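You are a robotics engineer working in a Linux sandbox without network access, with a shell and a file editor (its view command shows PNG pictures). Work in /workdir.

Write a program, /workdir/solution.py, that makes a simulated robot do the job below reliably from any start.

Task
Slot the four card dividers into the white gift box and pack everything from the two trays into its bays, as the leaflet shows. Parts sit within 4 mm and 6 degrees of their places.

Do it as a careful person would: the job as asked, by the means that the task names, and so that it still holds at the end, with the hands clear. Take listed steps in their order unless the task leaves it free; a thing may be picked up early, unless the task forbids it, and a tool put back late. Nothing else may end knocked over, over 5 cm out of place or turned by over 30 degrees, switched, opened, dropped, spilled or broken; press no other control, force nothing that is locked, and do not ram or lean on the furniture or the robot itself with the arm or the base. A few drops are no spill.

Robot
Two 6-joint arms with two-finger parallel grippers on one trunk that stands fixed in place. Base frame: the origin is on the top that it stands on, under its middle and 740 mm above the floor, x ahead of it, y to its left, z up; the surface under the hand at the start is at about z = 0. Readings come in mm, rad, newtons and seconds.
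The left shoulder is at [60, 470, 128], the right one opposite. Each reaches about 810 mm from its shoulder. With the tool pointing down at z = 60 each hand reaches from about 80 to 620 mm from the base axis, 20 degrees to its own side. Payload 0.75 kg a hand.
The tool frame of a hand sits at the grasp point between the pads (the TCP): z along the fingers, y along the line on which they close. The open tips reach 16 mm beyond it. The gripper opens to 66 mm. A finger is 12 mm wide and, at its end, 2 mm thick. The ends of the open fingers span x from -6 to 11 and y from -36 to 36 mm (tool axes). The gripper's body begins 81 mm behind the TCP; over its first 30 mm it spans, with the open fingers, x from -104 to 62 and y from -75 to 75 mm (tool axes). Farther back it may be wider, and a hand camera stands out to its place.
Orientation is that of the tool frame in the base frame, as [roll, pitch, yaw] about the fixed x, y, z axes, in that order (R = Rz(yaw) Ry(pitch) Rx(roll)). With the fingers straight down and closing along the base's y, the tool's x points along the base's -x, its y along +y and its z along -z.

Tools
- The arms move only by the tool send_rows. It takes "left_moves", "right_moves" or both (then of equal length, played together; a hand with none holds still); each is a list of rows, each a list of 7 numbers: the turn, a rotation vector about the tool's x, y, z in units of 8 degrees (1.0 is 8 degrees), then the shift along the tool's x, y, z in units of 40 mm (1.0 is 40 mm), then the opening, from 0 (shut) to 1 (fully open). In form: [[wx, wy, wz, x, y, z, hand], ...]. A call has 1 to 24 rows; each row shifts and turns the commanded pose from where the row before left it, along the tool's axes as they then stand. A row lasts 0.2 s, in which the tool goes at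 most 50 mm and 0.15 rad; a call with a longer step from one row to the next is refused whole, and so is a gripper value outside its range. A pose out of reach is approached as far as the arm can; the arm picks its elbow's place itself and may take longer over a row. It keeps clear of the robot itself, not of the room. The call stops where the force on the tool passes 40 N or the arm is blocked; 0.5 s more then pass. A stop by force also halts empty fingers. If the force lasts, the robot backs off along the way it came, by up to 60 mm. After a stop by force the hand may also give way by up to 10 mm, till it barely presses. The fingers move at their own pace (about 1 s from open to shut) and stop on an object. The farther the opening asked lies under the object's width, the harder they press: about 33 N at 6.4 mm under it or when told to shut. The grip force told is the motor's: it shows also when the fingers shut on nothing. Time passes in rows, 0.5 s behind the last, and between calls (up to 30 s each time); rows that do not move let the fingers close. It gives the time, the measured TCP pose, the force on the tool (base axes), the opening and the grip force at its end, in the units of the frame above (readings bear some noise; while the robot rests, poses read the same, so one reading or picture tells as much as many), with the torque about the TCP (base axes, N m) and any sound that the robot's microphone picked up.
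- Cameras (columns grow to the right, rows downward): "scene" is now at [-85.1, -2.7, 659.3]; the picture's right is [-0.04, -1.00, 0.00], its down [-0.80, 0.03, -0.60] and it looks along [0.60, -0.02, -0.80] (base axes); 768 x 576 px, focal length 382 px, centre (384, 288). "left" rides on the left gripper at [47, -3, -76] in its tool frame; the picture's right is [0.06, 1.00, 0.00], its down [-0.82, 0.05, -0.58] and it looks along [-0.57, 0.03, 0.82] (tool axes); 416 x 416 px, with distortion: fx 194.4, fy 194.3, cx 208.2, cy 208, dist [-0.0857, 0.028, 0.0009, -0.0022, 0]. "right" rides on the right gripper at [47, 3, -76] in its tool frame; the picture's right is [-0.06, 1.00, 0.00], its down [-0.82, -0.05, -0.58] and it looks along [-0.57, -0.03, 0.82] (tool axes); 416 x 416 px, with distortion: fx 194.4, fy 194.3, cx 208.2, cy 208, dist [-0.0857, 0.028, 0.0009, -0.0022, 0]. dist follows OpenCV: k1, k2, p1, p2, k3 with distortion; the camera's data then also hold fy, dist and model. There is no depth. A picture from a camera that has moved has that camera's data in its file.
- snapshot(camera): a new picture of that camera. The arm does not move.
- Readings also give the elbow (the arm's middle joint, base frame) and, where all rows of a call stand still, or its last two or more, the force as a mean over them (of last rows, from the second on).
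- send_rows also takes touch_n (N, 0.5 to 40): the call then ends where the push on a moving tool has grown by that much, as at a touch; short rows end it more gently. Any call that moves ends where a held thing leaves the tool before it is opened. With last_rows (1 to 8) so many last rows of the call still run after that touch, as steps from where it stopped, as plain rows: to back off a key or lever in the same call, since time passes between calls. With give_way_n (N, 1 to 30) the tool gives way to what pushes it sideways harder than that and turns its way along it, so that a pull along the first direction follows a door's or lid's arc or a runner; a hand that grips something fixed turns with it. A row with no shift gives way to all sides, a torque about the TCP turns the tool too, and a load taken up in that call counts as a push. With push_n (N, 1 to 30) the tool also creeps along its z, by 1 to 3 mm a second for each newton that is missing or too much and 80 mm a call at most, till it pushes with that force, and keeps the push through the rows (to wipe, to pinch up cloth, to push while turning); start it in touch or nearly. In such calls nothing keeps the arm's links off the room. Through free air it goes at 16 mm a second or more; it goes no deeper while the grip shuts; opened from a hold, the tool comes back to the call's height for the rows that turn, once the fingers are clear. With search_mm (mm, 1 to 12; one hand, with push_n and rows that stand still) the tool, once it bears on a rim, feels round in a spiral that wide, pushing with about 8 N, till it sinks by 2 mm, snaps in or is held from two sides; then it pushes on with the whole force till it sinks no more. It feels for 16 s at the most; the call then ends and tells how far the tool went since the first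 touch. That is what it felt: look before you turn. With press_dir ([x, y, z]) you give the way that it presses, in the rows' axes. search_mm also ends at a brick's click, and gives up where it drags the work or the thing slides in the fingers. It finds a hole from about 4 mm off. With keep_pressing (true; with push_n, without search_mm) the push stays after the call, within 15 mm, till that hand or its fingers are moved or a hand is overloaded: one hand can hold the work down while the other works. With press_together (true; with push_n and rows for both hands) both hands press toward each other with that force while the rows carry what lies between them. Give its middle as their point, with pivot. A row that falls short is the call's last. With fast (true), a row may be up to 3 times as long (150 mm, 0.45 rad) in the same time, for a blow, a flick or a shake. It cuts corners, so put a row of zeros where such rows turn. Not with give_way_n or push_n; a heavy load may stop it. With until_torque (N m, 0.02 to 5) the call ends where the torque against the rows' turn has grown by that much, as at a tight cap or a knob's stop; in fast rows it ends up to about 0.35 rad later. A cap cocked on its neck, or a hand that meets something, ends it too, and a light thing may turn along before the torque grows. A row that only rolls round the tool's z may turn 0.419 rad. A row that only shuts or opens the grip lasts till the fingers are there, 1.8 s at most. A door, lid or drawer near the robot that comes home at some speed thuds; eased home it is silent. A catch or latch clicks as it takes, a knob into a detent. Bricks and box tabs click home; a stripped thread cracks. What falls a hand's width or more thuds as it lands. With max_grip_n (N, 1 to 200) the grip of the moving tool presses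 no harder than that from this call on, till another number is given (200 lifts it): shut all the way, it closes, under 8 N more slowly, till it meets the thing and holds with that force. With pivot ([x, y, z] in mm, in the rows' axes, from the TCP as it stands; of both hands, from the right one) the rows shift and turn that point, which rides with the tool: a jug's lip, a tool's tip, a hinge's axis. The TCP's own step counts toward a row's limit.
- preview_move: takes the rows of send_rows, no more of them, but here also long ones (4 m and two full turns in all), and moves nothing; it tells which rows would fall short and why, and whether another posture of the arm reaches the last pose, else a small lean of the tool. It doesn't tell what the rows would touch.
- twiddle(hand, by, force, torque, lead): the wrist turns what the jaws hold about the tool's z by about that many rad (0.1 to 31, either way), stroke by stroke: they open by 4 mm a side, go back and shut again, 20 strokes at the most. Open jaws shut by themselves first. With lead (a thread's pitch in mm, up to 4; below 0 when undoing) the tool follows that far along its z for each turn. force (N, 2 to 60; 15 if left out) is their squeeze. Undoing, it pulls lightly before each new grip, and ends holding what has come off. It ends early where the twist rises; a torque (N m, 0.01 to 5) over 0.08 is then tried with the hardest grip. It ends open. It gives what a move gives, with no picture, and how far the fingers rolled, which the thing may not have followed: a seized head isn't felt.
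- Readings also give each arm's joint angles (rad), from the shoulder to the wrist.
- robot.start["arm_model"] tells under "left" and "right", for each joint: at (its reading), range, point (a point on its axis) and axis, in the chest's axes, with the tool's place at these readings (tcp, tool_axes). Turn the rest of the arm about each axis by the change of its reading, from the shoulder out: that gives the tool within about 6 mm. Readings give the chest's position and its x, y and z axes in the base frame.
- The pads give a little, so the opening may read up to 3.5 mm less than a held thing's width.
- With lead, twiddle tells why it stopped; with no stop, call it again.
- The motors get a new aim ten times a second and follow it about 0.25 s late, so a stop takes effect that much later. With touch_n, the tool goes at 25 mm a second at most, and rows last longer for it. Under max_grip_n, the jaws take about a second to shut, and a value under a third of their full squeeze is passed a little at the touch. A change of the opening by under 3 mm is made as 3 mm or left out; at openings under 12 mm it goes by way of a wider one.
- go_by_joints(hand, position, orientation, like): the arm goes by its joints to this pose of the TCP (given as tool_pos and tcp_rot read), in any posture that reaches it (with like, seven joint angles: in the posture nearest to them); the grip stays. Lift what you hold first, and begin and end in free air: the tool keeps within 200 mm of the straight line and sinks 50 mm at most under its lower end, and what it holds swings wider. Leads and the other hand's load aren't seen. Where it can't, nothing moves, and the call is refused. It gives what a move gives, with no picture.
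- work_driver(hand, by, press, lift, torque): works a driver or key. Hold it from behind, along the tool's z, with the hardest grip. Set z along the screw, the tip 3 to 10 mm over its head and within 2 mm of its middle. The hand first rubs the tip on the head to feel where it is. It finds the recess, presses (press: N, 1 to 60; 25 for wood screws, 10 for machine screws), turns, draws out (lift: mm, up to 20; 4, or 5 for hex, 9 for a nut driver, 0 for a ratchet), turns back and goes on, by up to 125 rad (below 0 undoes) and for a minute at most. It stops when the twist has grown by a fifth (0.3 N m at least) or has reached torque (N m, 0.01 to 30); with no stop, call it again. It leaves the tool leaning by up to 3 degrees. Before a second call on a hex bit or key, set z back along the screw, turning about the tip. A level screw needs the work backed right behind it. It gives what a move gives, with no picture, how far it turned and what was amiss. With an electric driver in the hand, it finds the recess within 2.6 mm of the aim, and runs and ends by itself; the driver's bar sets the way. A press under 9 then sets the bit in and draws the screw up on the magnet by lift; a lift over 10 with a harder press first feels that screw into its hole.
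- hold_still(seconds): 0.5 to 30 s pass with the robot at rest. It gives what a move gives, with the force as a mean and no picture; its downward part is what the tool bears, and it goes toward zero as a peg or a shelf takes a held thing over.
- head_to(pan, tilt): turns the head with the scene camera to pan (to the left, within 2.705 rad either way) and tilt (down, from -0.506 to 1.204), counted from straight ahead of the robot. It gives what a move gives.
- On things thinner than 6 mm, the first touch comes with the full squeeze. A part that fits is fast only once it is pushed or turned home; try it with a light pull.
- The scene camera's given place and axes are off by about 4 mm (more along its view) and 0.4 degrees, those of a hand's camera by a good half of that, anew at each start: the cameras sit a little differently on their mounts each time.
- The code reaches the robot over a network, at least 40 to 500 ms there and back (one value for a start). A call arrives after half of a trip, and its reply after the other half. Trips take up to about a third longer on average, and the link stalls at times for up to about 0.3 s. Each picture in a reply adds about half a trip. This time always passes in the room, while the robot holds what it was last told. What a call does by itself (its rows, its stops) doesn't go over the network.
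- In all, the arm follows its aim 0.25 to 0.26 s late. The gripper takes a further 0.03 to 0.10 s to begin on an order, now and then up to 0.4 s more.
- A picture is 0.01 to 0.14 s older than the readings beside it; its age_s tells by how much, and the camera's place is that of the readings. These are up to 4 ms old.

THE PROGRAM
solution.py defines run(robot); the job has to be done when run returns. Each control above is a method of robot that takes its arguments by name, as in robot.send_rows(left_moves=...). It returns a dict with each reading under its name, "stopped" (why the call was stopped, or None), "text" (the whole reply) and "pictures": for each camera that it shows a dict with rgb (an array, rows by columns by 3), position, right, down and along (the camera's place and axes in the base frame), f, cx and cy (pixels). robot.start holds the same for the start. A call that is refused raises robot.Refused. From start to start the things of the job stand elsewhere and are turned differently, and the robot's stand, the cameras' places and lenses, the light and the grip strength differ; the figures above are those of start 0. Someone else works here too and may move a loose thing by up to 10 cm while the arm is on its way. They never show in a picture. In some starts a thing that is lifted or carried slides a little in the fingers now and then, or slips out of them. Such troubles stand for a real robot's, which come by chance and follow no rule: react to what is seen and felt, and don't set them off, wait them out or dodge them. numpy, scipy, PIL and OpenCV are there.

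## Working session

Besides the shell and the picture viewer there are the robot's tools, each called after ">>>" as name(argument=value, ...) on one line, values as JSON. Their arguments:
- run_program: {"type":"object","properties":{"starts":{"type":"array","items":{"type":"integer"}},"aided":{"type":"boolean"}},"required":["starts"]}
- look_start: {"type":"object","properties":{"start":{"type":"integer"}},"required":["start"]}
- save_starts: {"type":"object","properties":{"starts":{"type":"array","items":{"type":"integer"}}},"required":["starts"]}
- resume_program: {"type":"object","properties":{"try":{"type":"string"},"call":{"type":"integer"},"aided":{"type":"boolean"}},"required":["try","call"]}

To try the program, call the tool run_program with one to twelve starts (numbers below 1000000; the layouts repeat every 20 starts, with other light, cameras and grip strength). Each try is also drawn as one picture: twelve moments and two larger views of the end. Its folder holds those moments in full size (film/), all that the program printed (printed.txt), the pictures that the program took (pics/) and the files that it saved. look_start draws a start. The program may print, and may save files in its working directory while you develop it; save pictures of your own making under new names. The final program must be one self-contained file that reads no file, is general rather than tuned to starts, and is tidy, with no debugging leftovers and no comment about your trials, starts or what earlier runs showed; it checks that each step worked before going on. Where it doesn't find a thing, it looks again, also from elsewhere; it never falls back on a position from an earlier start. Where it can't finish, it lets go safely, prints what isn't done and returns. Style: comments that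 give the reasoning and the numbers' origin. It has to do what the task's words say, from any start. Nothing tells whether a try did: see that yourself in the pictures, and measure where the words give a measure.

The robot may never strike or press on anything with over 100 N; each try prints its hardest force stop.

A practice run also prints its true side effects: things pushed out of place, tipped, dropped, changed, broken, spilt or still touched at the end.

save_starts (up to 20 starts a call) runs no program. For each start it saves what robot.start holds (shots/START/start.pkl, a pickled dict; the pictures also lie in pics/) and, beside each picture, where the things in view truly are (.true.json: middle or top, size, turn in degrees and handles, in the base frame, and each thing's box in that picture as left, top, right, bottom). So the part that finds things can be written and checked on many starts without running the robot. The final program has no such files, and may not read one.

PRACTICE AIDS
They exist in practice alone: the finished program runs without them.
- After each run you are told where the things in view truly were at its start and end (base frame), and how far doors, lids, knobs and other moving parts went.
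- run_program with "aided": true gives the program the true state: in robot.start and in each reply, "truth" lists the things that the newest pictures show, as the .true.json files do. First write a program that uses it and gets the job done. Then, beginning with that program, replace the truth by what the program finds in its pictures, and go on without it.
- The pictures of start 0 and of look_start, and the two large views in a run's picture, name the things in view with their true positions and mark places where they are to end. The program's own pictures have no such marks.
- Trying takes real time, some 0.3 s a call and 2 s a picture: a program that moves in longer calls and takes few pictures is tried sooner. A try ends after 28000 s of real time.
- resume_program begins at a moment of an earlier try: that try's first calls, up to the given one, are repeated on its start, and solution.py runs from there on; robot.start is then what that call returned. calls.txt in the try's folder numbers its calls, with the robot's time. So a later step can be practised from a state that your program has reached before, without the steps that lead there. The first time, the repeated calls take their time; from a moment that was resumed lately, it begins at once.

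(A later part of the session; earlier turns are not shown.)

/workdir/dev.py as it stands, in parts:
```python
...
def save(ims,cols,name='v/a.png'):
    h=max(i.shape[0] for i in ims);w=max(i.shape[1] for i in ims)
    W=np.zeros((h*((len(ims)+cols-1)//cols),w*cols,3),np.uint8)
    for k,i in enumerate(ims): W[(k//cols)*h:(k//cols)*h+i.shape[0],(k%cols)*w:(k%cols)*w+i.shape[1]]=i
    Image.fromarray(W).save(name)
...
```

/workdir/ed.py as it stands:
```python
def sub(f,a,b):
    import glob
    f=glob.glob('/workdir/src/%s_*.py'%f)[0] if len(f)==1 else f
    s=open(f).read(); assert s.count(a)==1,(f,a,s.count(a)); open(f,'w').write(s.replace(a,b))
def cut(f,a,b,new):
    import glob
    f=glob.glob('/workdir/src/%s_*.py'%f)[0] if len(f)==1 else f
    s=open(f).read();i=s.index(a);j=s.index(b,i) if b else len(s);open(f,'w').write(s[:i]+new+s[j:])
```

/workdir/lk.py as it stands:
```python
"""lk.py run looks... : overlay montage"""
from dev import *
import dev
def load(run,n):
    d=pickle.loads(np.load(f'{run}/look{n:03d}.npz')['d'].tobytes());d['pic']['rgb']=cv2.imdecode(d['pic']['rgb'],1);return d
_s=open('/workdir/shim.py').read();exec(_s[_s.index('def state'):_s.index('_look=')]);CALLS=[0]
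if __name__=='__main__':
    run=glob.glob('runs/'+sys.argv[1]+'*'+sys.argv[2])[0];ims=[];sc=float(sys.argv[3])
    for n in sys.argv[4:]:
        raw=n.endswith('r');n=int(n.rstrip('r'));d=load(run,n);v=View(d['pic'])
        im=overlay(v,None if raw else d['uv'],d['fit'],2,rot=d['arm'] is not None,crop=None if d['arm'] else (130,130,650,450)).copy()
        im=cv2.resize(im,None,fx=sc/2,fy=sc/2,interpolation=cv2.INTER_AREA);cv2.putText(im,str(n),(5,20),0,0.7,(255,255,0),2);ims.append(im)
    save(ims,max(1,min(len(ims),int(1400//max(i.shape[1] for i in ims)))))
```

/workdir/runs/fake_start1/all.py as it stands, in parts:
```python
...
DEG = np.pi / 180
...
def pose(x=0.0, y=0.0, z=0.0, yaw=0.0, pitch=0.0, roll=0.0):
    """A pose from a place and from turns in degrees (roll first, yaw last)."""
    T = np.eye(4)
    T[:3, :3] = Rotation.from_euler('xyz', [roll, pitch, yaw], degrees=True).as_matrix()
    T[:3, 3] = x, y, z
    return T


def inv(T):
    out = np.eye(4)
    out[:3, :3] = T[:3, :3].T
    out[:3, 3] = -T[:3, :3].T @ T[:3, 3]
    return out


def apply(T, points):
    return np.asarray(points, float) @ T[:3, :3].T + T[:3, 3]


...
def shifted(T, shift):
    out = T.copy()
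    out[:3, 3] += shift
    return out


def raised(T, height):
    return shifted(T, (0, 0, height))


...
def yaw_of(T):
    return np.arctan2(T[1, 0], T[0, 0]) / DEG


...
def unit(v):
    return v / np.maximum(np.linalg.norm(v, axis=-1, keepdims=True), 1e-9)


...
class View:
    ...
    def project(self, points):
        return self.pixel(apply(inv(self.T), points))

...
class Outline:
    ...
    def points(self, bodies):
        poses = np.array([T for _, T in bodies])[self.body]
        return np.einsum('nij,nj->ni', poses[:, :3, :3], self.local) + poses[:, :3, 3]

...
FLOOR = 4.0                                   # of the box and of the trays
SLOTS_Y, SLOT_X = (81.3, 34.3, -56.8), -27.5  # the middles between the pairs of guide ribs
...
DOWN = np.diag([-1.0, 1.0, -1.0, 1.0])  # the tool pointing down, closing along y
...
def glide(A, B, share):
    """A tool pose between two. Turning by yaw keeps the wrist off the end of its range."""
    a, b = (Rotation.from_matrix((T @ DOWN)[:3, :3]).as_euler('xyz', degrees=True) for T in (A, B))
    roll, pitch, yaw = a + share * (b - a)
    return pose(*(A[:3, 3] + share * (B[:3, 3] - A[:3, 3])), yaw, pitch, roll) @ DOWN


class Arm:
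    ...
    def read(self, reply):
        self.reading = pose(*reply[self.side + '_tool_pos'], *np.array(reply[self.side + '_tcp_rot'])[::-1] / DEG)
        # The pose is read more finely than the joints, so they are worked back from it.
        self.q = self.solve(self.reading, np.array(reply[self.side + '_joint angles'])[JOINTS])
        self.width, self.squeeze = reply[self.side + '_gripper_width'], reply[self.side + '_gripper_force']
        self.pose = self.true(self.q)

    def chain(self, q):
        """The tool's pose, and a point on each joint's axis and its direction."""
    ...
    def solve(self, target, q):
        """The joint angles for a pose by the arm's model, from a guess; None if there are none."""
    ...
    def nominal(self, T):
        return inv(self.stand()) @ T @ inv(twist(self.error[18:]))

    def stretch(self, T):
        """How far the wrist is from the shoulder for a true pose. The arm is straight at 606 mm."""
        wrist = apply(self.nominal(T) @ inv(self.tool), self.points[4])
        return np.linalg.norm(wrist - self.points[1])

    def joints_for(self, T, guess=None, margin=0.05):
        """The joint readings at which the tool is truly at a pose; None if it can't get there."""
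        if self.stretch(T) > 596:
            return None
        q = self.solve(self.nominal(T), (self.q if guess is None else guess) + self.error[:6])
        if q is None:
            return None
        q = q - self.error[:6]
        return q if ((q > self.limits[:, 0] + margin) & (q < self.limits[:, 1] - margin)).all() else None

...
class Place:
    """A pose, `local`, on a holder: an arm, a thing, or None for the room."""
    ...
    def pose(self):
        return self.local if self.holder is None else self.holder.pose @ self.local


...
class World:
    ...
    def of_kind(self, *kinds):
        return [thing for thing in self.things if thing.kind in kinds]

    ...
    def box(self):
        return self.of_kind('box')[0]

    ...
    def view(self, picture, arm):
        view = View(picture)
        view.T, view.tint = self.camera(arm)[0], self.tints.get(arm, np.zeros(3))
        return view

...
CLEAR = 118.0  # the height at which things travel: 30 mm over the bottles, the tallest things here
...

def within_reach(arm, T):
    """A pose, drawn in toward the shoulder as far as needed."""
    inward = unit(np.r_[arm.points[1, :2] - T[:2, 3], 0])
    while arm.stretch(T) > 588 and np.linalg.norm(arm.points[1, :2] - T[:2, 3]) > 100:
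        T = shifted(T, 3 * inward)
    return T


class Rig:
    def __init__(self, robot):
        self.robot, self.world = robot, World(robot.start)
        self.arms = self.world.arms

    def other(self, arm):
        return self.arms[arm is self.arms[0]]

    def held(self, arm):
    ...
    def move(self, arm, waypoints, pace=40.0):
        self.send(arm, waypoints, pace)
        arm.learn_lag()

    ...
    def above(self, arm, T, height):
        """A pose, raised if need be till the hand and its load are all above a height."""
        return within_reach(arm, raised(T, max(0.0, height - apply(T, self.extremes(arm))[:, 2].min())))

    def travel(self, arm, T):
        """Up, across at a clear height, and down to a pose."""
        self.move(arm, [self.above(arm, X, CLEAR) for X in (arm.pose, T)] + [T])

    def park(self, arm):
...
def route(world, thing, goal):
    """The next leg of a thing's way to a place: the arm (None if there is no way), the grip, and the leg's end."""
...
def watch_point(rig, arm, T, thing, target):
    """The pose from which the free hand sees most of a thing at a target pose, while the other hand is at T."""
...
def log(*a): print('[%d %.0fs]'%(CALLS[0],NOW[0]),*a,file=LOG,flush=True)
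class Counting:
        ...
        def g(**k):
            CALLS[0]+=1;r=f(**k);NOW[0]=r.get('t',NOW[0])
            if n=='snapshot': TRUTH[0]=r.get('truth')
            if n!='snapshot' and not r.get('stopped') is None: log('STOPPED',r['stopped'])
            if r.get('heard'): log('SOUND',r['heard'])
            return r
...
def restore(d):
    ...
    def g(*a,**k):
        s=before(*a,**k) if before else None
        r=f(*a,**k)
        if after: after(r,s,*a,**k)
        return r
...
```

```bash
cd /workdir; cp -r src src_025; python3 ev.py 025; for s in 7 8 9 10 11 12 15 17 19 0; do echo "== $s"; grep "TROUBLE\|SEEK\|STOPPED\|SOUND" runs/025_start$s/log.txt | cut -c1-130 | awk '{k=$0; sub(/^\[[0-9]* [0-9]*s\]/,"",k); if(k!=p) print; p=k}' | head -8; done
```

```text
025_start0 worst 2.7 bot(-1.2,2.1) bat(-1.6,2.2) bat(-1.4,2.0) chg(-1.2,-1.0) tube(-1.8,-1.3) tube(-0.9,1.4) cab(1.2,-1.2)
025_start7 worst 3.2 ins(1.5,0.5) bot(1.7,0.5) bot(3.2,0.3)! bat(-0.4,3.0)! bat(-2.0,2.4)! cab(1.4,-0.5)
025_start8 worst 3.7 ins(2.5,0.2 -3°) bot(2.7,-0.7) bot(3.4,-0.9)! bat(-1.4,3.5)! bat(-1.6,1.5) chg(-2.1,-0.4) chg(-0.7,-2.3) tube(-1.1,-1.6) tube(-1.7,-0.5) cab(0.7,-2.5)
025_start9 worst 3.9 ins(3.1,0.8)! bot(2.3,-0.1) bot(3.8,0.7)! bat(-0.7,3.7)! bat(-1.2,1.7) cab(0.6,-1.9) tea(1.2,1.6)
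025_start10 worst 456.7 sd(-204.8,12.7)!! sd(-204.8,59.7)!! sd(-204.8,150.8)!! ld(164.9,299.6 3°)!! ins(-11.2,294.0 3°)!! bot(-0.9,-259.9)!! bot(-0.9,-292.1)!! bat(-86.6,448.4 3°)!! bat(-86.6,416.4 3°)!! chg(-17.3,176.3 3°)!! chg(-17.3,223.4 3°)!! tube(79.4,-324.7)!! tube(79.4,-277.6)!! cab(54.8,193.9 -87°)!! tea(70.5,-368.4 89°)!!
025_start11 worst 3.3 ins(2.2,-0.7) bot(2.0,-0.8) bat(0.2,3.3)! bat(-0.9,1.3) tube(-1.5,-0.4) cab(1.0,-1.2)
025_start12 worst 476.3 ins(1.6,-0.4) bot(32.9,-250.5 9°)!! bot(32.9,-282.7 9°)!! bat(-113.5,462.5 6°)!! bat(-113.5,430.5 6°)!! chg(-3.0,-1.3 3°)! tube(-2.5,-0.9) tube(-1.5,1.0) cab(-0.5,-1.7)
025_start15 worst 4.0 sd(1.7,0.7) ins(3.6,-1.1)! bot(3.3,-1.0)! bot(4.0,-0.2)!! bat(1.4,2.4) chg(0.1,-2.5) chg(-1.0,-3.4)! tube(-1.9,-0.6) tube(-1.9,0.5) cab(0.9,-2.6) tea(1.0,-1.2)
025_start17 worst 488.6 ld(-144.1,158.3 -4°)!! ins(46.1,338.4 -4°)!! bot(-6.9,-244.2 -5°)!! bot(-6.9,-276.4 -5°)!! bat(-9.7,488.5 -4°)!! bat(-9.7,456.5 -4°)!! chg(51.1,220.7 -4°)!! chg(51.1,267.8 -4°)!! tube(83.0,-320.2 -5°)!! tube(83.0,-273.1 -5°)!! cab(111.9,229.8 86°)!! tea(62.6,-356.7 85°)!!
025_start19 worst 2.9 bat(-1.3,2.6) bat(-2.5,0.7) tube(-1.4,-0.5) tube(-1.1,1.2) tea(0.4,1.8)
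== 7
[646 1058s] TROUBLE the insert is not where it was
[650 1066s] SEEK insert 0.03 True [-40.7 -86.7  -0.2   0.    0.2  -0.3] [ 85.9 -86.7  15.1]
== 8
[1297 2227s] TROUBLE no hand can take the battery to its place
== 9
[1225 2148s] TROUBLE no hand can take the battery to its place
== 10
[52 96s] TROUBLE the left arm cannot reach [307. -68. 124.]
[61 116s] TROUBLE the left arm cannot reach [308. -68. 125.]
[70 137s] TROUBLE the left arm cannot reach [308. -68. 123.]
[79 157s] TROUBLE the left arm cannot reach [307. -68. 123.]
[88 178s] TROUBLE the left arm cannot reach [307. -68. 118.]
[97 199s] TROUBLE the left arm cannot reach [306. -68. 120.]
[106 220s] TROUBLE the left arm cannot reach [304. -68. 126.]
[115 240s] TROUBLE the left arm cannot reach [303. -68. 125.]
== 11
[1048 1685s] TROUBLE the tea has moved
== 12
[506 887s] STOPPED stopped in row 7 (left hand): the held thing left the tool; the commanded pose is now the measured one
[506 887s] TROUBLE the left arm was stopped: stopped in row 7 (left hand): the held thing left the tool; the commanded pose is now
[513 899s] SEEK charger 0.97 True [  0.3   0.5 -18.7   0.2  -0.2   0. ] [322.4 256.4  16. ]
[729 1263s] TROUBLE the dental kit is not where it was
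[733 1270s] SEEK dental kit 0.04 True [  1.3  99.3   1.6   0.9   0.  -12.4] [ 423.5 -263.4   12.3]
[1129 1980s] STOPPED stopped in row 6 (right hand): the held thing left the tool; the commanded pose is now the measured one
[1129 1980s] TROUBLE the right arm was stopped: stopped in row 6 (right hand): the held thing left the tool; the commanded pose is
[1135 1989s] SEEK towel 0.87 True [ -13.3  -73.5 -110.    -8.2    0.     2.6] [ 302.1 -205.     9.1]
== 15
[282 440s] STOPPED stopped in row 9 (right hand): the arm was blocked; the commanded pose is now the measured one
[282 440s] TROUBLE the right arm was stopped: stopped in row 9 (right hand): the arm was blocked; the commanded pose is now the me
== 17
[294 488s] STOPPED stopped in row 9 (right hand): the arm was blocked; the commanded pose is now the measured one
[294 488s] TROUBLE the right arm was stopped: stopped in row 9 (right hand): the arm was blocked; the commanded pose is now the me
[302 506s] STOPPED stopped in row 8 (right hand): the arm was blocked (upper arm on something outside); the commanded pose is now 
[302 506s] TROUBLE the right arm was stopped: stopped in row 8 (right hand): the arm was blocked (upper arm on something outside);
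[310 524s] STOPPED stopped in row 9 (right hand): the arm was blocked; the commanded pose is now the measured one
[310 524s] TROUBLE the right arm was stopped: stopped in row 9 (right hand): the arm was blocked; the commanded pose is now the me
[318 543s] STOPPED stopped in row 8 (right hand): the arm was blocked (upper arm on something outside); the commanded pose is now 
[318 543s] TROUBLE the right arm was stopped: stopped in row 8 (right hand): the arm was blocked (upper arm on something outside);
== 19
== 0
[1012 1655s] TROUBLE the tea is not where it was
[1017 1665s] SEEK tea 0.01 True [ 20.9 -81.8   0.2   0.   -0.3  -0. ] [ 408.3 -388.1   19. ]
```

```bash
cd /workdir && grep -B9 -m1 STOPPED runs/025_start17/log.txt | grep -v look | cut -c1-150; grep "^29[2-5]\|^30[12]" runs/025_start17/calls.txt | cut -c1-200; ls runs/025_start17/film | head -20
```

```text
[279 460s] == take long divider left [470.1 280.5  21.6] grip [ 0.   2.2 35.8] [ 0.  8. 90.]
[281 465s]  follow long  0.98/375 on 0.95 TRUE [207.  315.5  22.3] yaw -4 tilt 2 est [207.4 315.9  21.8]
[285 470s]  follow long  0.98/389 on 0.96 TRUE [207.1 315.5  22.3] yaw -4 tilt 2 est [207.5 315.9  21.8]
[289 476s]  follow long  0.98/398 on 0.95 TRUE [207.1 315.5  22.3] yaw -4 tilt 2 est [207.6 315.9  21.8]
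[290 478s] gripped 1.8 33.0 [ 0.1  0.9  1.5  1.9 -0.4  0.4]
[292 482s] release [0. 0. 0. 0. 0. 0.] bottom 4.3 at [-27.5   0.    4. ]
[294 488s] STOPPED stopped in row 9 (right hand): the arm was blocked; the commanded pose is now the measured one
292 481.5 s send_rows
293 485.4 s send_rows
294 487.9 s send_rows
295 489.1 s send_rows
301 503.7 s send_rows
302 506.1 s send_rows
00_0s.png
01_35s.png
02_71s.png
03_124s.png
04_176s.png
05_252s.png
06_347s.png
07_480s.png
08_572s.png
09_645s.png
10_700s.png
11_756s.png
```

View /workdir/runs/025_start17/film.png

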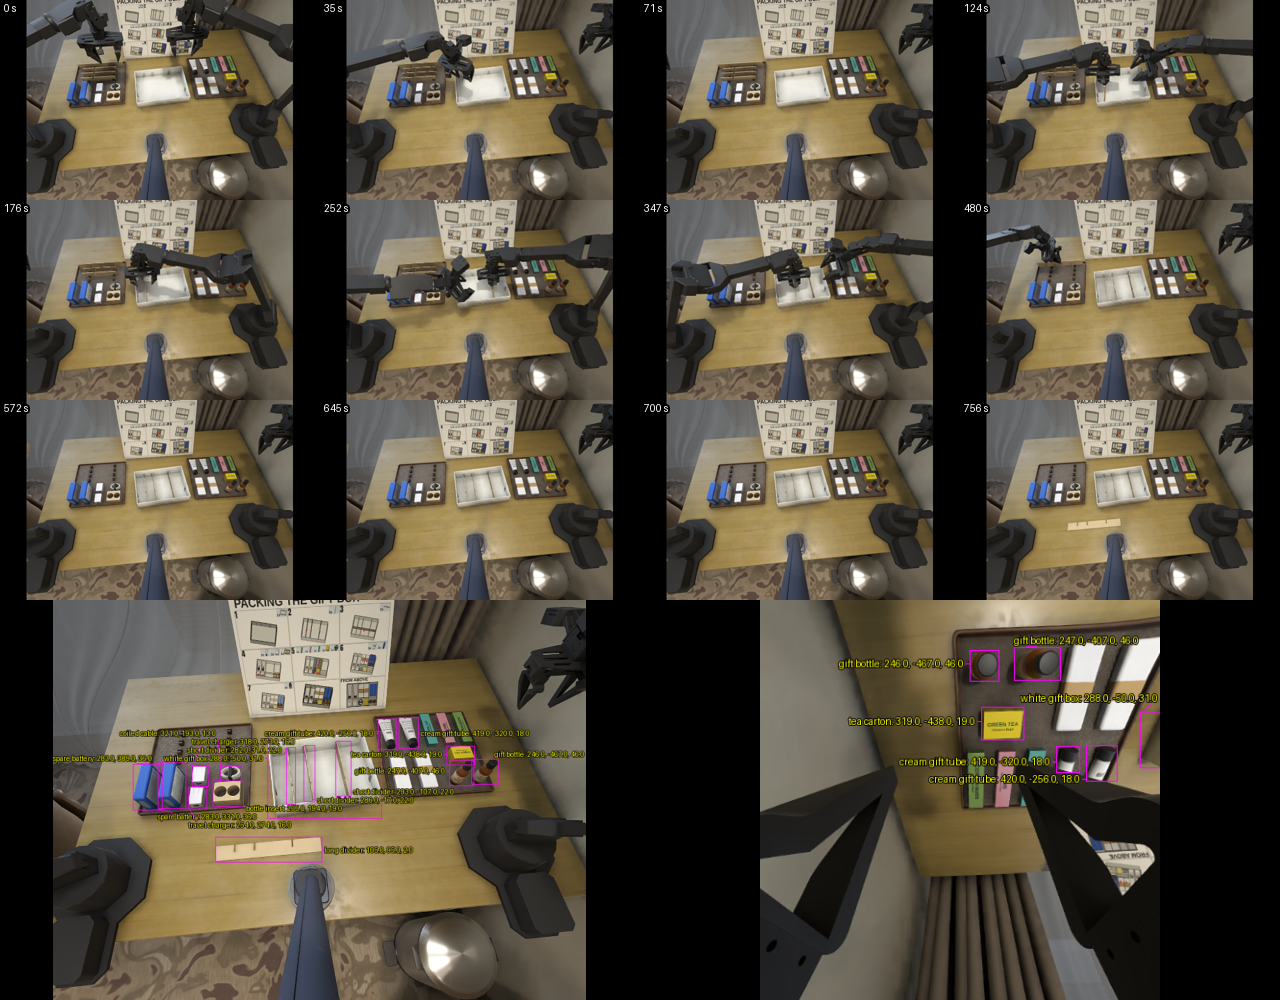

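```bash
cd /workdir && cat > t61.py <<'E'
from lk import *
import re
def elbow(a,q): return a.chain(q)[1][2]
for s in (17,15):
    n=[int(m.group(1)) for m in re.finditer(r'look (\d+)',open(f'runs/025_start{s}/log.txt').read().split('STOPPED')[0])][-1]
    w=restore(load(f'runs/025_start{s}',n)['before']);t=w.of_kind('long divider')[0];place=Place(w.box,pose(SLOT_X,0,FLOOR));arm,g,_=route(w,t,place)
    rig=Rig.__new__(Rig);rig.world=w;rig.arms=w.arms;rig.robot=type('R',(),{'start':pickle.load(open('shots/0/start.pkl','rb'))})
    arm.width=2;T=raised(place.pose,36);X=watch_point(rig,arm,T@g.tool,t,T);f=w.arms[1];q=f.joints_for(X)
    print(X[:3,3],Rotation.from_matrix((X@DOWN)[:3,:3]).as_euler('xyz',degrees=True),q,elbow(f,q),f.stretch(X))
print(f.limits.T,f.points)
for run in sorted(glob.glob('runs/025_start*')):
    E=[]
    for n in range(0,len(glob.glob(run+'/look*')),3):
        w=restore(load(run,n)['after']);E.append([[*elbow(a,a.q)[:2]*(1,a.sign),a.q[1],a.stretch(a.pose)] for a in w.arms])
    E=np.array(E);print(run[-7:],'left',E[:,0].min(0),E[:,0,1].max().round(),'right',E[:,1].min(0),E[:,1,1].max().round())
E
python3 t61.py
```

```text
[ 140.81 -119.56  150.12] [  0. -45.  30.] [ 1.74 -0.13  2.2  -0.94  0.96  1.74] [  56.82 -450.92  433.16] 327.7947135944681
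[ 168.62 -150.84  149.9 ] [  0. -45.  30.] [ 1.66 -0.24  2.31 -0.97  0.88  1.57] [  61.15 -483.9   433.63] 297.5248130251562
[[-3.05 -1.82  0.03 -3.05 -1.83 -3.05]
 [ 3.05  1.22  3.11  3.05  2.2   3.05]] [[  59.9 -470.2   80.1]
 [  59.9 -470.2  128.1]
 [ 157.9 -342.8  388.3]
 [ 277.4 -187.4  427.9]
 [ 337.2 -109.7  447.6]
 [ 336.6 -110.7  342.9]]
_start0 left [ -5.15 254.89  -0.41 276.55] 475.0 right [-26.82 235.75  -0.5  266.59] 503.0
start10 left [ -8.18 216.14  -0.42 344.56] 466.0 right [ -5.05 292.43  -0.53 252.3 ] 547.0
start11 left [ -8.41 228.57  -0.42 295.2 ] 477.0 right [-40.34 249.3   -0.53 243.82] 544.0
start12 left [ -3.21 237.67  -0.41 339.04] 463.0 right [-13.2  240.11  -0.44 289.49] 494.0
start15 left [ -2.17 224.06  -0.4  310.68] 469.0 right [-37.88 258.41  -0.52 246.41] 492.0
start17 left [ -8.7  242.64  -0.42 382.93] 463.0 right [ -5.46 239.45  -0.41 327.72] 474.0
start19 left [-17.05 253.07  -0.45 278.46] 484.0 right [-29.39 229.88  -0.49 268.87] 489.0
_start7 left [-11.02 254.11  -0.43 284.37] 483.0 right [-45.63 247.38  -0.55 259.04] 493.0
_start8 left [  1.11 247.18  -0.39 287.43] 472.0 right [-31.61 242.77  -0.5  264.44] 497.0
_start9 left [ -2.88 248.9   -0.4  293.85] 478.0 right [-19.94 247.46  -0.46 246.68] 500.0
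```

```bash
cd /workdir && cat > t62.py <<'E'
from lk import *
w=restore(load('runs/025_start17',40)['before']);f=w.arms[1]
P=pose(300,-500,230)@DOWN
for X in (pose(140.8,-119.6,150,30,-45)@DOWN,pose(168.6,-150.8,150,30,-45)@DOWN):
  q=f.q
  for sh in np.r_[0,np.arange(11)+.5]/11:
    T=glide(P,X,sh);q=f.joints_for(T,q);p=f.chain(q)[1];print('%.2f'%sh,q[:3],'elbow',p[2].round(),'wrist r %.0f'%np.linalg.norm((p[4]-p[1])[:2]))
  print()
# wall position from scene pictures
ims=[]
for s in (17,15,10,11,0,19):
    d=load(f'runs/025_start{s}',3);w=restore(d['after']);v=w.view(d['pic'],None);im=v.rgb.copy()
    for y,c in ((-550,(255,0,0)),(-600,(0,255,0)),(-650,(0,0,255))):
        a,b=v.project([(0,y,0),(600,y,0)]);cv2.line(im,tuple(a.astype(int).tolist()),tuple(b.astype(int).tolist()),c,1)
    ims.append(im[60:,440:])
save(ims[:4],4)
E
rm -f v/a.png; python3 t62.py
```

```text
0.00 [-0.11 -0.41  1.97] elbow [  -3. -463.  427.] wrist r 236
0.05 [-0.04 -0.46  2.02] elbow [ -19. -467.  423.] wrist r 220
0.14 [ 0.12 -0.55  2.11] elbow [ -46. -483.  414.] wrist r 193
0.23 [ 0.33 -0.63  2.19] elbow [ -61. -511.  406.] wrist r 172
0.32 [ 0.56 -0.67  2.25] elbow [ -59. -545.  400.] wrist r 160
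0.41 [ 0.81 -0.68  2.29] elbow [ -38. -574.  398.] wrist r 157
0.50 [ 1.05 -0.65  2.32] elbow [  -7. -588.  402.] wrist r 163
0.59 [ 1.25 -0.59  2.33] elbow [  23. -583.  410.] wrist r 177
0.68 [ 1.42 -0.51  2.33] elbow [  45. -563.  419.] wrist r 196
0.77 [ 1.54 -0.41  2.31] elbow [  58. -535.  427.] wrist r 219
0.86 [ 1.64 -0.3   2.27] elbow [  62. -502.  432.] wrist r 244
0.95 [ 1.71 -0.19  2.23] elbow [  60. -468.  434.] wrist r 270

0.00 [-0.11 -0.41  1.97] elbow [  -3. -463.  427.] wrist r 236
0.05 [-0.05 -0.45  2.02] elbow [ -18. -466.  424.] wrist r 222
0.14 [ 0.1  -0.54  2.11] elbow [ -43. -480.  416.] wrist r 196
0.23 [ 0.28 -0.61  2.18] elbow [ -59. -504.  408.] wrist r 176
0.32 [ 0.48 -0.66  2.24] elbow [ -62. -534.  401.] wrist r 162
0.41 [ 0.71 -0.68  2.29] elbow [ -49. -563.  398.] wrist r 156
0.50 [ 0.93 -0.67  2.33] elbow [ -25. -583.  399.] wrist r 158
0.59 [ 1.13 -0.64  2.36] elbow [   4. -588.  405.] wrist r 166
0.68 [ 1.29 -0.57  2.37] elbow [  29. -578.  412.] wrist r 180
0.77 [ 1.43 -0.49  2.37] elbow [  47. -558.  420.] wrist r 197
0.86 [ 1.53 -0.4   2.35] elbow [  58. -531.  428.] wrist r 217
0.95 [ 1.61 -0.3   2.33] elbow [  61. -501.  432.] wrist r 238
```

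View /workdir/v/a.png

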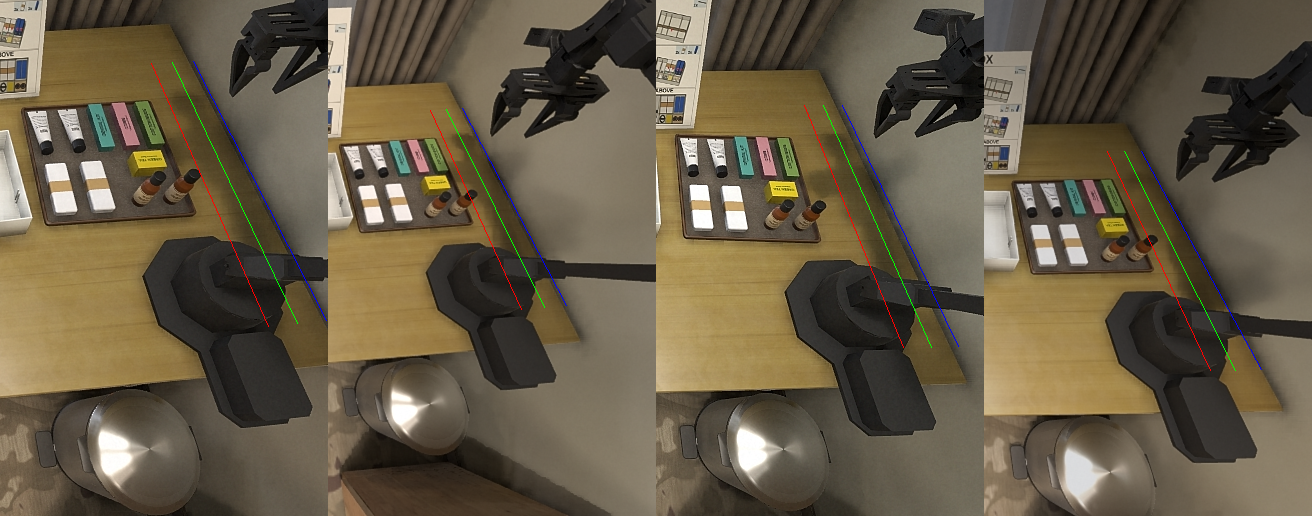

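```bash
cd /workdir && python3 - <<'E'
from ed import *
cut('d','    def stretch','    def joints_for','''    def wrist(self, T):
        """The way from the shoulder to the wrist, for a true pose."""
        return apply(self.nominal(T) @ inv(self.tool), self.points[4]) - self.points[1]

    def stretch(self, T):
        """The arm is straight at 606 mm."""
        return np.linalg.norm(self.wrist(T))

    def elbow_out(self, T):
        """How far the elbow swings out sideways beyond the shoulder, as it does when the arm folds."""
        x, y, z = self.wrist(T)
        rise = np.arctan2(z, np.hypot(x, y)) + np.arccos(min(1.0, self.stretch(T) / 606))
        return 306 * np.cos(rise) * self.sign * y / np.hypot(x, y)

''')
cut('g','def within_reach','class Rig','''def within_reach(arm, T):
    """A pose, drawn in toward the shoulder as far as needed, or moved off it: a wall stands beside the elbow."""
    inward = unit(np.r_[arm.points[1, :2] - T[:2, 3], 0])
    while arm.stretch(T) > 588 and np.linalg.norm(arm.points[1, :2] - T[:2, 3]) > 100:
        T = shifted(T, 3 * inward)
    while arm.elbow_out(T) > 50:
        T = shifted(T, -3 * inward)
    return T


''')
sub('g',"""        self.move(arm, [self.above(arm, X, CLEAR) for X in (arm.pose, T)] + [T])
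""","""        A, B = (self.above(arm, X, CLEAR) for X in (arm.pose, T))
        way = [glide(A, B, share) for share in (0.25, 0.5, 0.75)]
        self.move(arm, [A, *(within_reach(arm, X) for X in way if arm.elbow_out(X) > 55), B, T])
""")
E
grep -m1 -B12 TROUBLE runs/025_start10/log.txt | grep -v look | cut -c1-140
cat > t63.py <<'E'
from lk import *
n=len(glob.glob('runs/025_start10/look*'))-3
w=restore(load('runs/025_start10',n)['after']);a=w.arms[0];t=next(t for t in w.things if t.holder is a);print(a.error[:6]/DEG)
for yaw in (0,15,-15):
  for h in (0,70,94):
    T=w.box.pose@pose(0,SLOTS_Y[2],4+h,yaw)@inv(t.local);q=a.solve(a.nominal(within_reach(a,T)),a.q);print(yaw,h,a.stretch(T).round(),yaw_of(T@DOWN).round(),None if q is None else q-a.error[:6])
print(a.limits.T)
E
python3 t63.py
```

```text
[36 71s]  follow short 0.96/119 on 0.87 TRUE [ 41.6 294.8  22.1] yaw -86 tilt 0 est [ 39.4 295.6  22.1]
[40 76s]  follow short 0.96/118 on 0.90 TRUE [ 41.5 294.9  22.2] yaw -86 tilt 0 est [ 39.2 295.8  22.2]
[45 82s]  follow short 0.97/110 on 0.87 TRUE [ 41.4 294.9  22.2] yaw -86 tilt 0 est [ 39.2 295.6  22.3]
[46 84s] gripped 2.0 33.3 [-0.   0.6  0.7  0.  -0.3 -0.1]
[48 87s] release [0. 0. 0. 0. 0. 0.] bottom 3.8 at [  0.  -56.8   4. ]
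[52 96s]  follow short 0.65/216 on 0.78 TRUE [-12.  -31.4 112.1] yaw 14 tilt 0 est [-11.6 -31.6 112.2]
[52 96s] inspect z 92.9 off [-4.8 27.4  1.   0.3  0.7  0.1] miss 25.4 slid 1.1 inhand [ 0.  -0.6  0.6]
[52 96s] TROUBLE the left arm cannot reach [307. -68. 124.]
[-1.23 -0.04 -0.03  3.39  1.13  4.17]
0 0 552.0 -3.0 [ 1.37  0.81  1.04 -0.71  1.17  1.44]
0 70 567.0 -3.0 [ 1.38  0.75  0.92 -0.68  1.32  1.33]
0 94 574.0 -3.0 [ 1.38  0.75  0.85 -0.67  1.38  1.28]
15 0 588.0 12.0 [ 1.38  1.    0.68 -0.68  1.47  1.56]
15 70 602.0 12.0 [ 1.39  0.88  0.69 -0.68  1.57  1.49]
15 94 608.0 12.0 [ 1.39  0.82  0.71 -0.68  1.59  1.48]
-15 0 519.0 -18.0 [ 1.35  0.69  1.28 -0.72  0.92  1.27]
-15 70 535.0 -18.0 [ 1.35  0.61  1.17 -0.65  1.07  1.14]
-15 94 542.0 -18.0 [ 1.35  0.59  1.12 -0.64  1.12  1.1 ]
[[-3.05 -1.82  0.03 -3.05 -1.83 -3.05]
 [ 3.05  1.22  3.11  3.05  2.2   3.05]]
```

```bash
cd /workdir && sed -n '/CHECKPOINT 14/,$p' runs/025_start12/log.txt | head -24 | cut -c1-140; n=$(grep "look" runs/025_start12/log.txt | tail -1 | awk '{print $4}'); rm -f v/a.png; python3 lk.py 025 start12 2 $n
```

```text
[1115 1950s] CHECKPOINT 14
[1115 1950s] route 0.2 s [33.2  9.8 20.5]
[1116 1956s] == take towel right [ 279.7 -255.4   13. ] grip [ 0.  0. 24.] [0. 0. 0.]
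[1118 1959s] look 327 right fit 0.84 innov 0.7 0.06 
[1118 1959s]  follow towel 0.94/188 on 0.88 
[1122 1965s] look 328 right fit 0.80 innov 0.3 0.02 
[1122 1965s]  follow towel 0.91/203 on 0.88 
[1125 1969s] look 329 right fit 0.84 innov 0.4 0.09 box:0.06
[1125 1969s]  follow towel 0.87/206 on 0.84 
[1126 1972s] gripped 40.6 6.7 [ 0.5  0.   0.5  0.3 -0.1 -0.4]
[1128 1977s] release [-0.  -0.8  5.7 16.   0.  -0. ] bottom 21.1 at [33.2  9.8 20.5]
[1129 1980s] STOPPED stopped in row 6 (right hand): the held thing left the tool; the commanded pose is now the measured one
[1129 1980s] TROUBLE the right arm was stopped: stopped in row 6 (right hand): the held thing left the tool; the commanded pose is now the m
[1135 1989s] look 330 scene fit 0.79 innov 0.2 0.03 
[1135 1989s] SEEK towel 0.87 True [ -13.3  -73.5 -110.    -8.2    0.     2.6] [ 302.1 -205.     9.1]
[1135 1989s] look 331 scene fit 0.81 innov 0.1 0.01 
[1135 1989s] route 3.2 s [33.2  9.8 20.5]
[1135 1989s] TROUBLE no hand can take the towel to its place
[1138 1996s] look 332 scene fit 0.81 innov 0.1 0.00 
[1138 1996s] route 3.2 s [33.2  9.8 20.5]
[1138 1996s] TROUBLE no hand can take the towel to its place
[1141 2002s] look 333 scene fit 0.81 innov 0.1 0.00 
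[1141 2002s] route 3.1 s [33.2  9.8 20.5]
[1141 2002s] TROUBLE no hand can take the towel to its place
```

View /workdir/v/a.png

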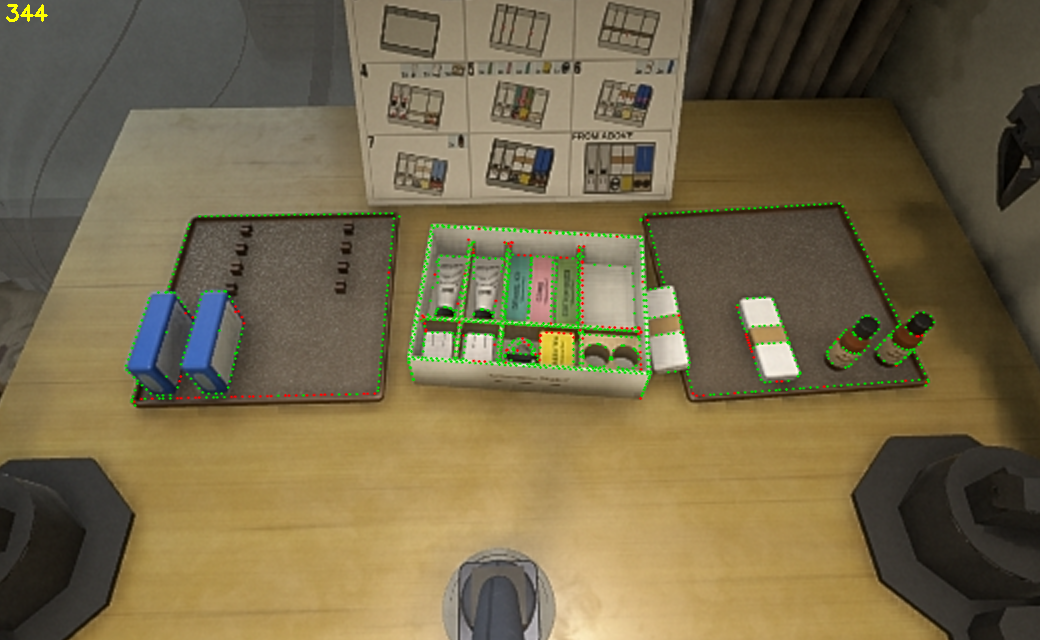

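```bash
cd /workdir && wc -l src/*.py && cat src/k_job.py
```

```text
   246 src/a_geom.py
   178 src/b_view.py
   102 src/c_things.py
   201 src/d_arm.py
   110 src/e_find.py
   308 src/f_world.py
   145 src/g_rig.py
   159 src/h_survey.py
   186 src/i_plan.py
   275 src/j_skills.py
   151 src/k_job.py
  2061 total


# ----------------------------------------------------------------------------
# The job
# ----------------------------------------------------------------------------
BACK, FRONT = 33.25, -60.75           # the middles of the bays behind and before the long divider
BAYS = (104.9, 57.8, -11.25, -92.65)  # and from left to right
# The leaflet's steps in their order, with the places in the box. Within a step, what stands by a wall goes first.
PACKING = [
    ('short divider', 0, SLOTS_Y[2], 0), ('short divider', 0, SLOTS_Y[1], 0), ('short divider', 0, SLOTS_Y[0], 0),
    ('long divider', SLOT_X, 0, 0),
    ('tube', BACK + 1, BAYS[0], 0), ('tube', BACK + 1, BAYS[1], 0),
    ('charger', FRONT, BAYS[0], 0), ('charger', FRONT, BAYS[1], 0), ('insert', FRONT, BAYS[3], 0),
    ('dental kit', BACK, BAYS[2] + 29, 0), ('cotton buds', BACK, BAYS[2] - 29, 0), ('comb', BACK, BAYS[2], 0),
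    ('cable', FRONT, BAYS[2] + 21.25, 0), ('tea', FRONT, BAYS[2] - 21.25, 0),
    ('towel', BACK, BAYS[2] + 21, 16.5), ('towel', BACK, BAYS[2] - 21, 16.5),
    ('battery', BACK, BAYS[3] - 15.5, 0), ('battery', BACK, BAYS[3] + 16.5, 0),
    ('bottle', FRONT, BAYS[3] - 16.1, 0), ('bottle', FRONT, BAYS[3] + 16.1, 0),
]
# The pictures place a thing to within 1 mm, so these aims are tighter than the task's 4 mm.
# What would have to be taken out again for a correction need only be fair.
GOOD, FAIR = 2.0, 3.0


def place_for(world, kind, x, y, z):
    """A bottle goes into the insert's hole, wherever the insert has come to stand."""
    if kind == 'bottle':
        return Place(world.of_kind('insert')[0], pose(0, y - BAYS[3]))
    return Place(world.box, pose(x, y, FLOOR + z))


def lies_within(thing, place, distance):
    """Whether a thing rests within some mm of a place. The task allows 1.5 degrees for each mm."""
    T = inv(place.pose) @ thing.pose
    turn = tilt_of(T) if thing.shape.is_round else apart(pose(), T)[1]
    shift = np.linalg.norm(apply(T, thing.shape.middle) - thing.shape.middle)
    return max(shift, turn / 1.5) < distance and not thing.lost and not isinstance(thing.holder, Arm)


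def beside(world, thing, place, packed):
    """The packed things that lie next to a place, in the same layer."""
    return [other for other in neighbours(world, thing, place.pose)
            if other in packed and packed[other].local[2, 3] == place.local[2, 3]]


def make_room(rig, thing, place, packed):
    """Where the things beside a place leave a gap of less than 2 mm, draw them outward, clear of the back ribs."""
    for other in beside(rig.world, thing, place, packed) * 2:
        home = packed[other]
        if other.kind not in TALL and gap([(thing.shape, place.pose)], [other.body]) < 2:
            outward = np.copysign(1.5, (home.local - place.local)[1, 3])
            ease(rig, other, Place(home.holder, home.local @ pose(-0.8, outward)))


def advance(rig, thing, place, packed):
    """Do the next thing that brings a thing nearer to its place."""
    world = rig.world
    easy = thing.holder is world.box and thing.kind not in SNUG + TALL
    if easy and lies_within(thing, place, 9) and tilt_of(thing.pose) < 4 and ease(rig, thing, place):
        return
    if thing.holder not in rig.arms:
        make_room(rig, thing, place, packed)
    goal = centred(world, thing, place)
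    if not carry(rig, thing, goal) and not (easy and ease(rig, thing, goal)):
        raise Trouble('no hand can take the %s to its place' % thing.kind)


def pack(rig, thing, place, packed, leeway):
    """Bring a thing to its place. After any trouble, take stock again and go on from how things then stand.

    The leeway, in mm, widens with each correction.
    """
    trouble = None
    for _ in range(14):
        try:
            if trouble:
                withdraw(rig)
                review(rig)
                set_aside(rig, thing)
            trouble = None
            if lies_within(thing, place, leeway):
                return
            leeway += 0.5 * lies_within(thing, place, 9)
            advance(rig, thing, place, packed)
        except Trouble as news:
            trouble = news
    if not lies_within(thing, place, 9):
        raise trouble or Trouble('the %s does not stay in its place' % thing.kind)


def pack_step(rig, step, packed):
    """Pack the nearest thing that is left of a step's kind, and set right what that has nudged."""
    world, kind = rig.world, step[0]
    place = place_for(world, *step)
    left = [thing for thing in world.of_kind(kind) if thing not in packed]
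    if not left:
        raise Trouble('no %s was found' % kind)
    thing = min(left, key=lambda thing: apart(thing.pose, world.box.pose)[0])
    pack(rig, thing, place, packed, FAIR if kind in SNUG + TALL else GOOD)
    packed[thing] = place
    for other in beside(world, thing, place, packed):
        pack(rig, other, packed[other], packed, FAIR)


def look_over(rig, packed):
    """Look into the packed box from both hands, and set right what has shifted and can still be got at."""
    world = rig.world
    for thing in packed:
        world.loosen(thing.at, resting(thing.shape, thing.pose, 0.7, 0.4))
    for arm in rig.arms:
        rig.park(rig.other(arm))
        for x, y in ((BACK, 50), (FRONT, 20)):
            rig.travel(arm, viewpoint(arm, apply(world.box.pose, (x, arm.sign * y, 30)), 0, 0, 230))
            rig.follow([arm], world.box)
    for thing, place in packed.items():
        covered = len(neighbours(world, thing, place.pose)) > len(beside(world, thing, place, packed))
        if thing.kind == 'towel' or not (covered or thing.kind in SNUG):
            pack(rig, thing, place, packed, FAIR + 0.5)


def finish(rig):
    """Put down what is still held, and take the hands away."""
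    withdraw(rig)
    for arm in rig.arms:
        thing = rig.held(arm)
        if thing is not None:
            T = pose(125, arm.sign * 90)
            rig.travel(arm, raised(T, 20) @ inv(thing.local))
            rig.creep(arm, T @ inv(thing.local))
            rig.fingers(arm, OPEN)
            rig.world.hand_over(thing, None)
        rig.park(arm)


def run(robot):
    rig, packed = Rig(robot), {}
    try:
        take_stock(rig)
        for step in PACKING:
            pack_step(rig, step, packed)
        look_over(rig, packed)
    except Trouble as trouble:
        left = ', '.join(step[0] for step in PACKING[len(packed):])
        print('Stopped: %s. Not packed: %s.' % (trouble, left or 'nothing'))
    try:
        finish(rig)
    except Trouble as trouble:
        print('The hands could not be taken away: %s.' % trouble)
    for thing, place in packed.items():
        if not lies_within(thing, place, 4):
            print('The %s does not seem to sit exactly in its place.' % thing.kind)
```

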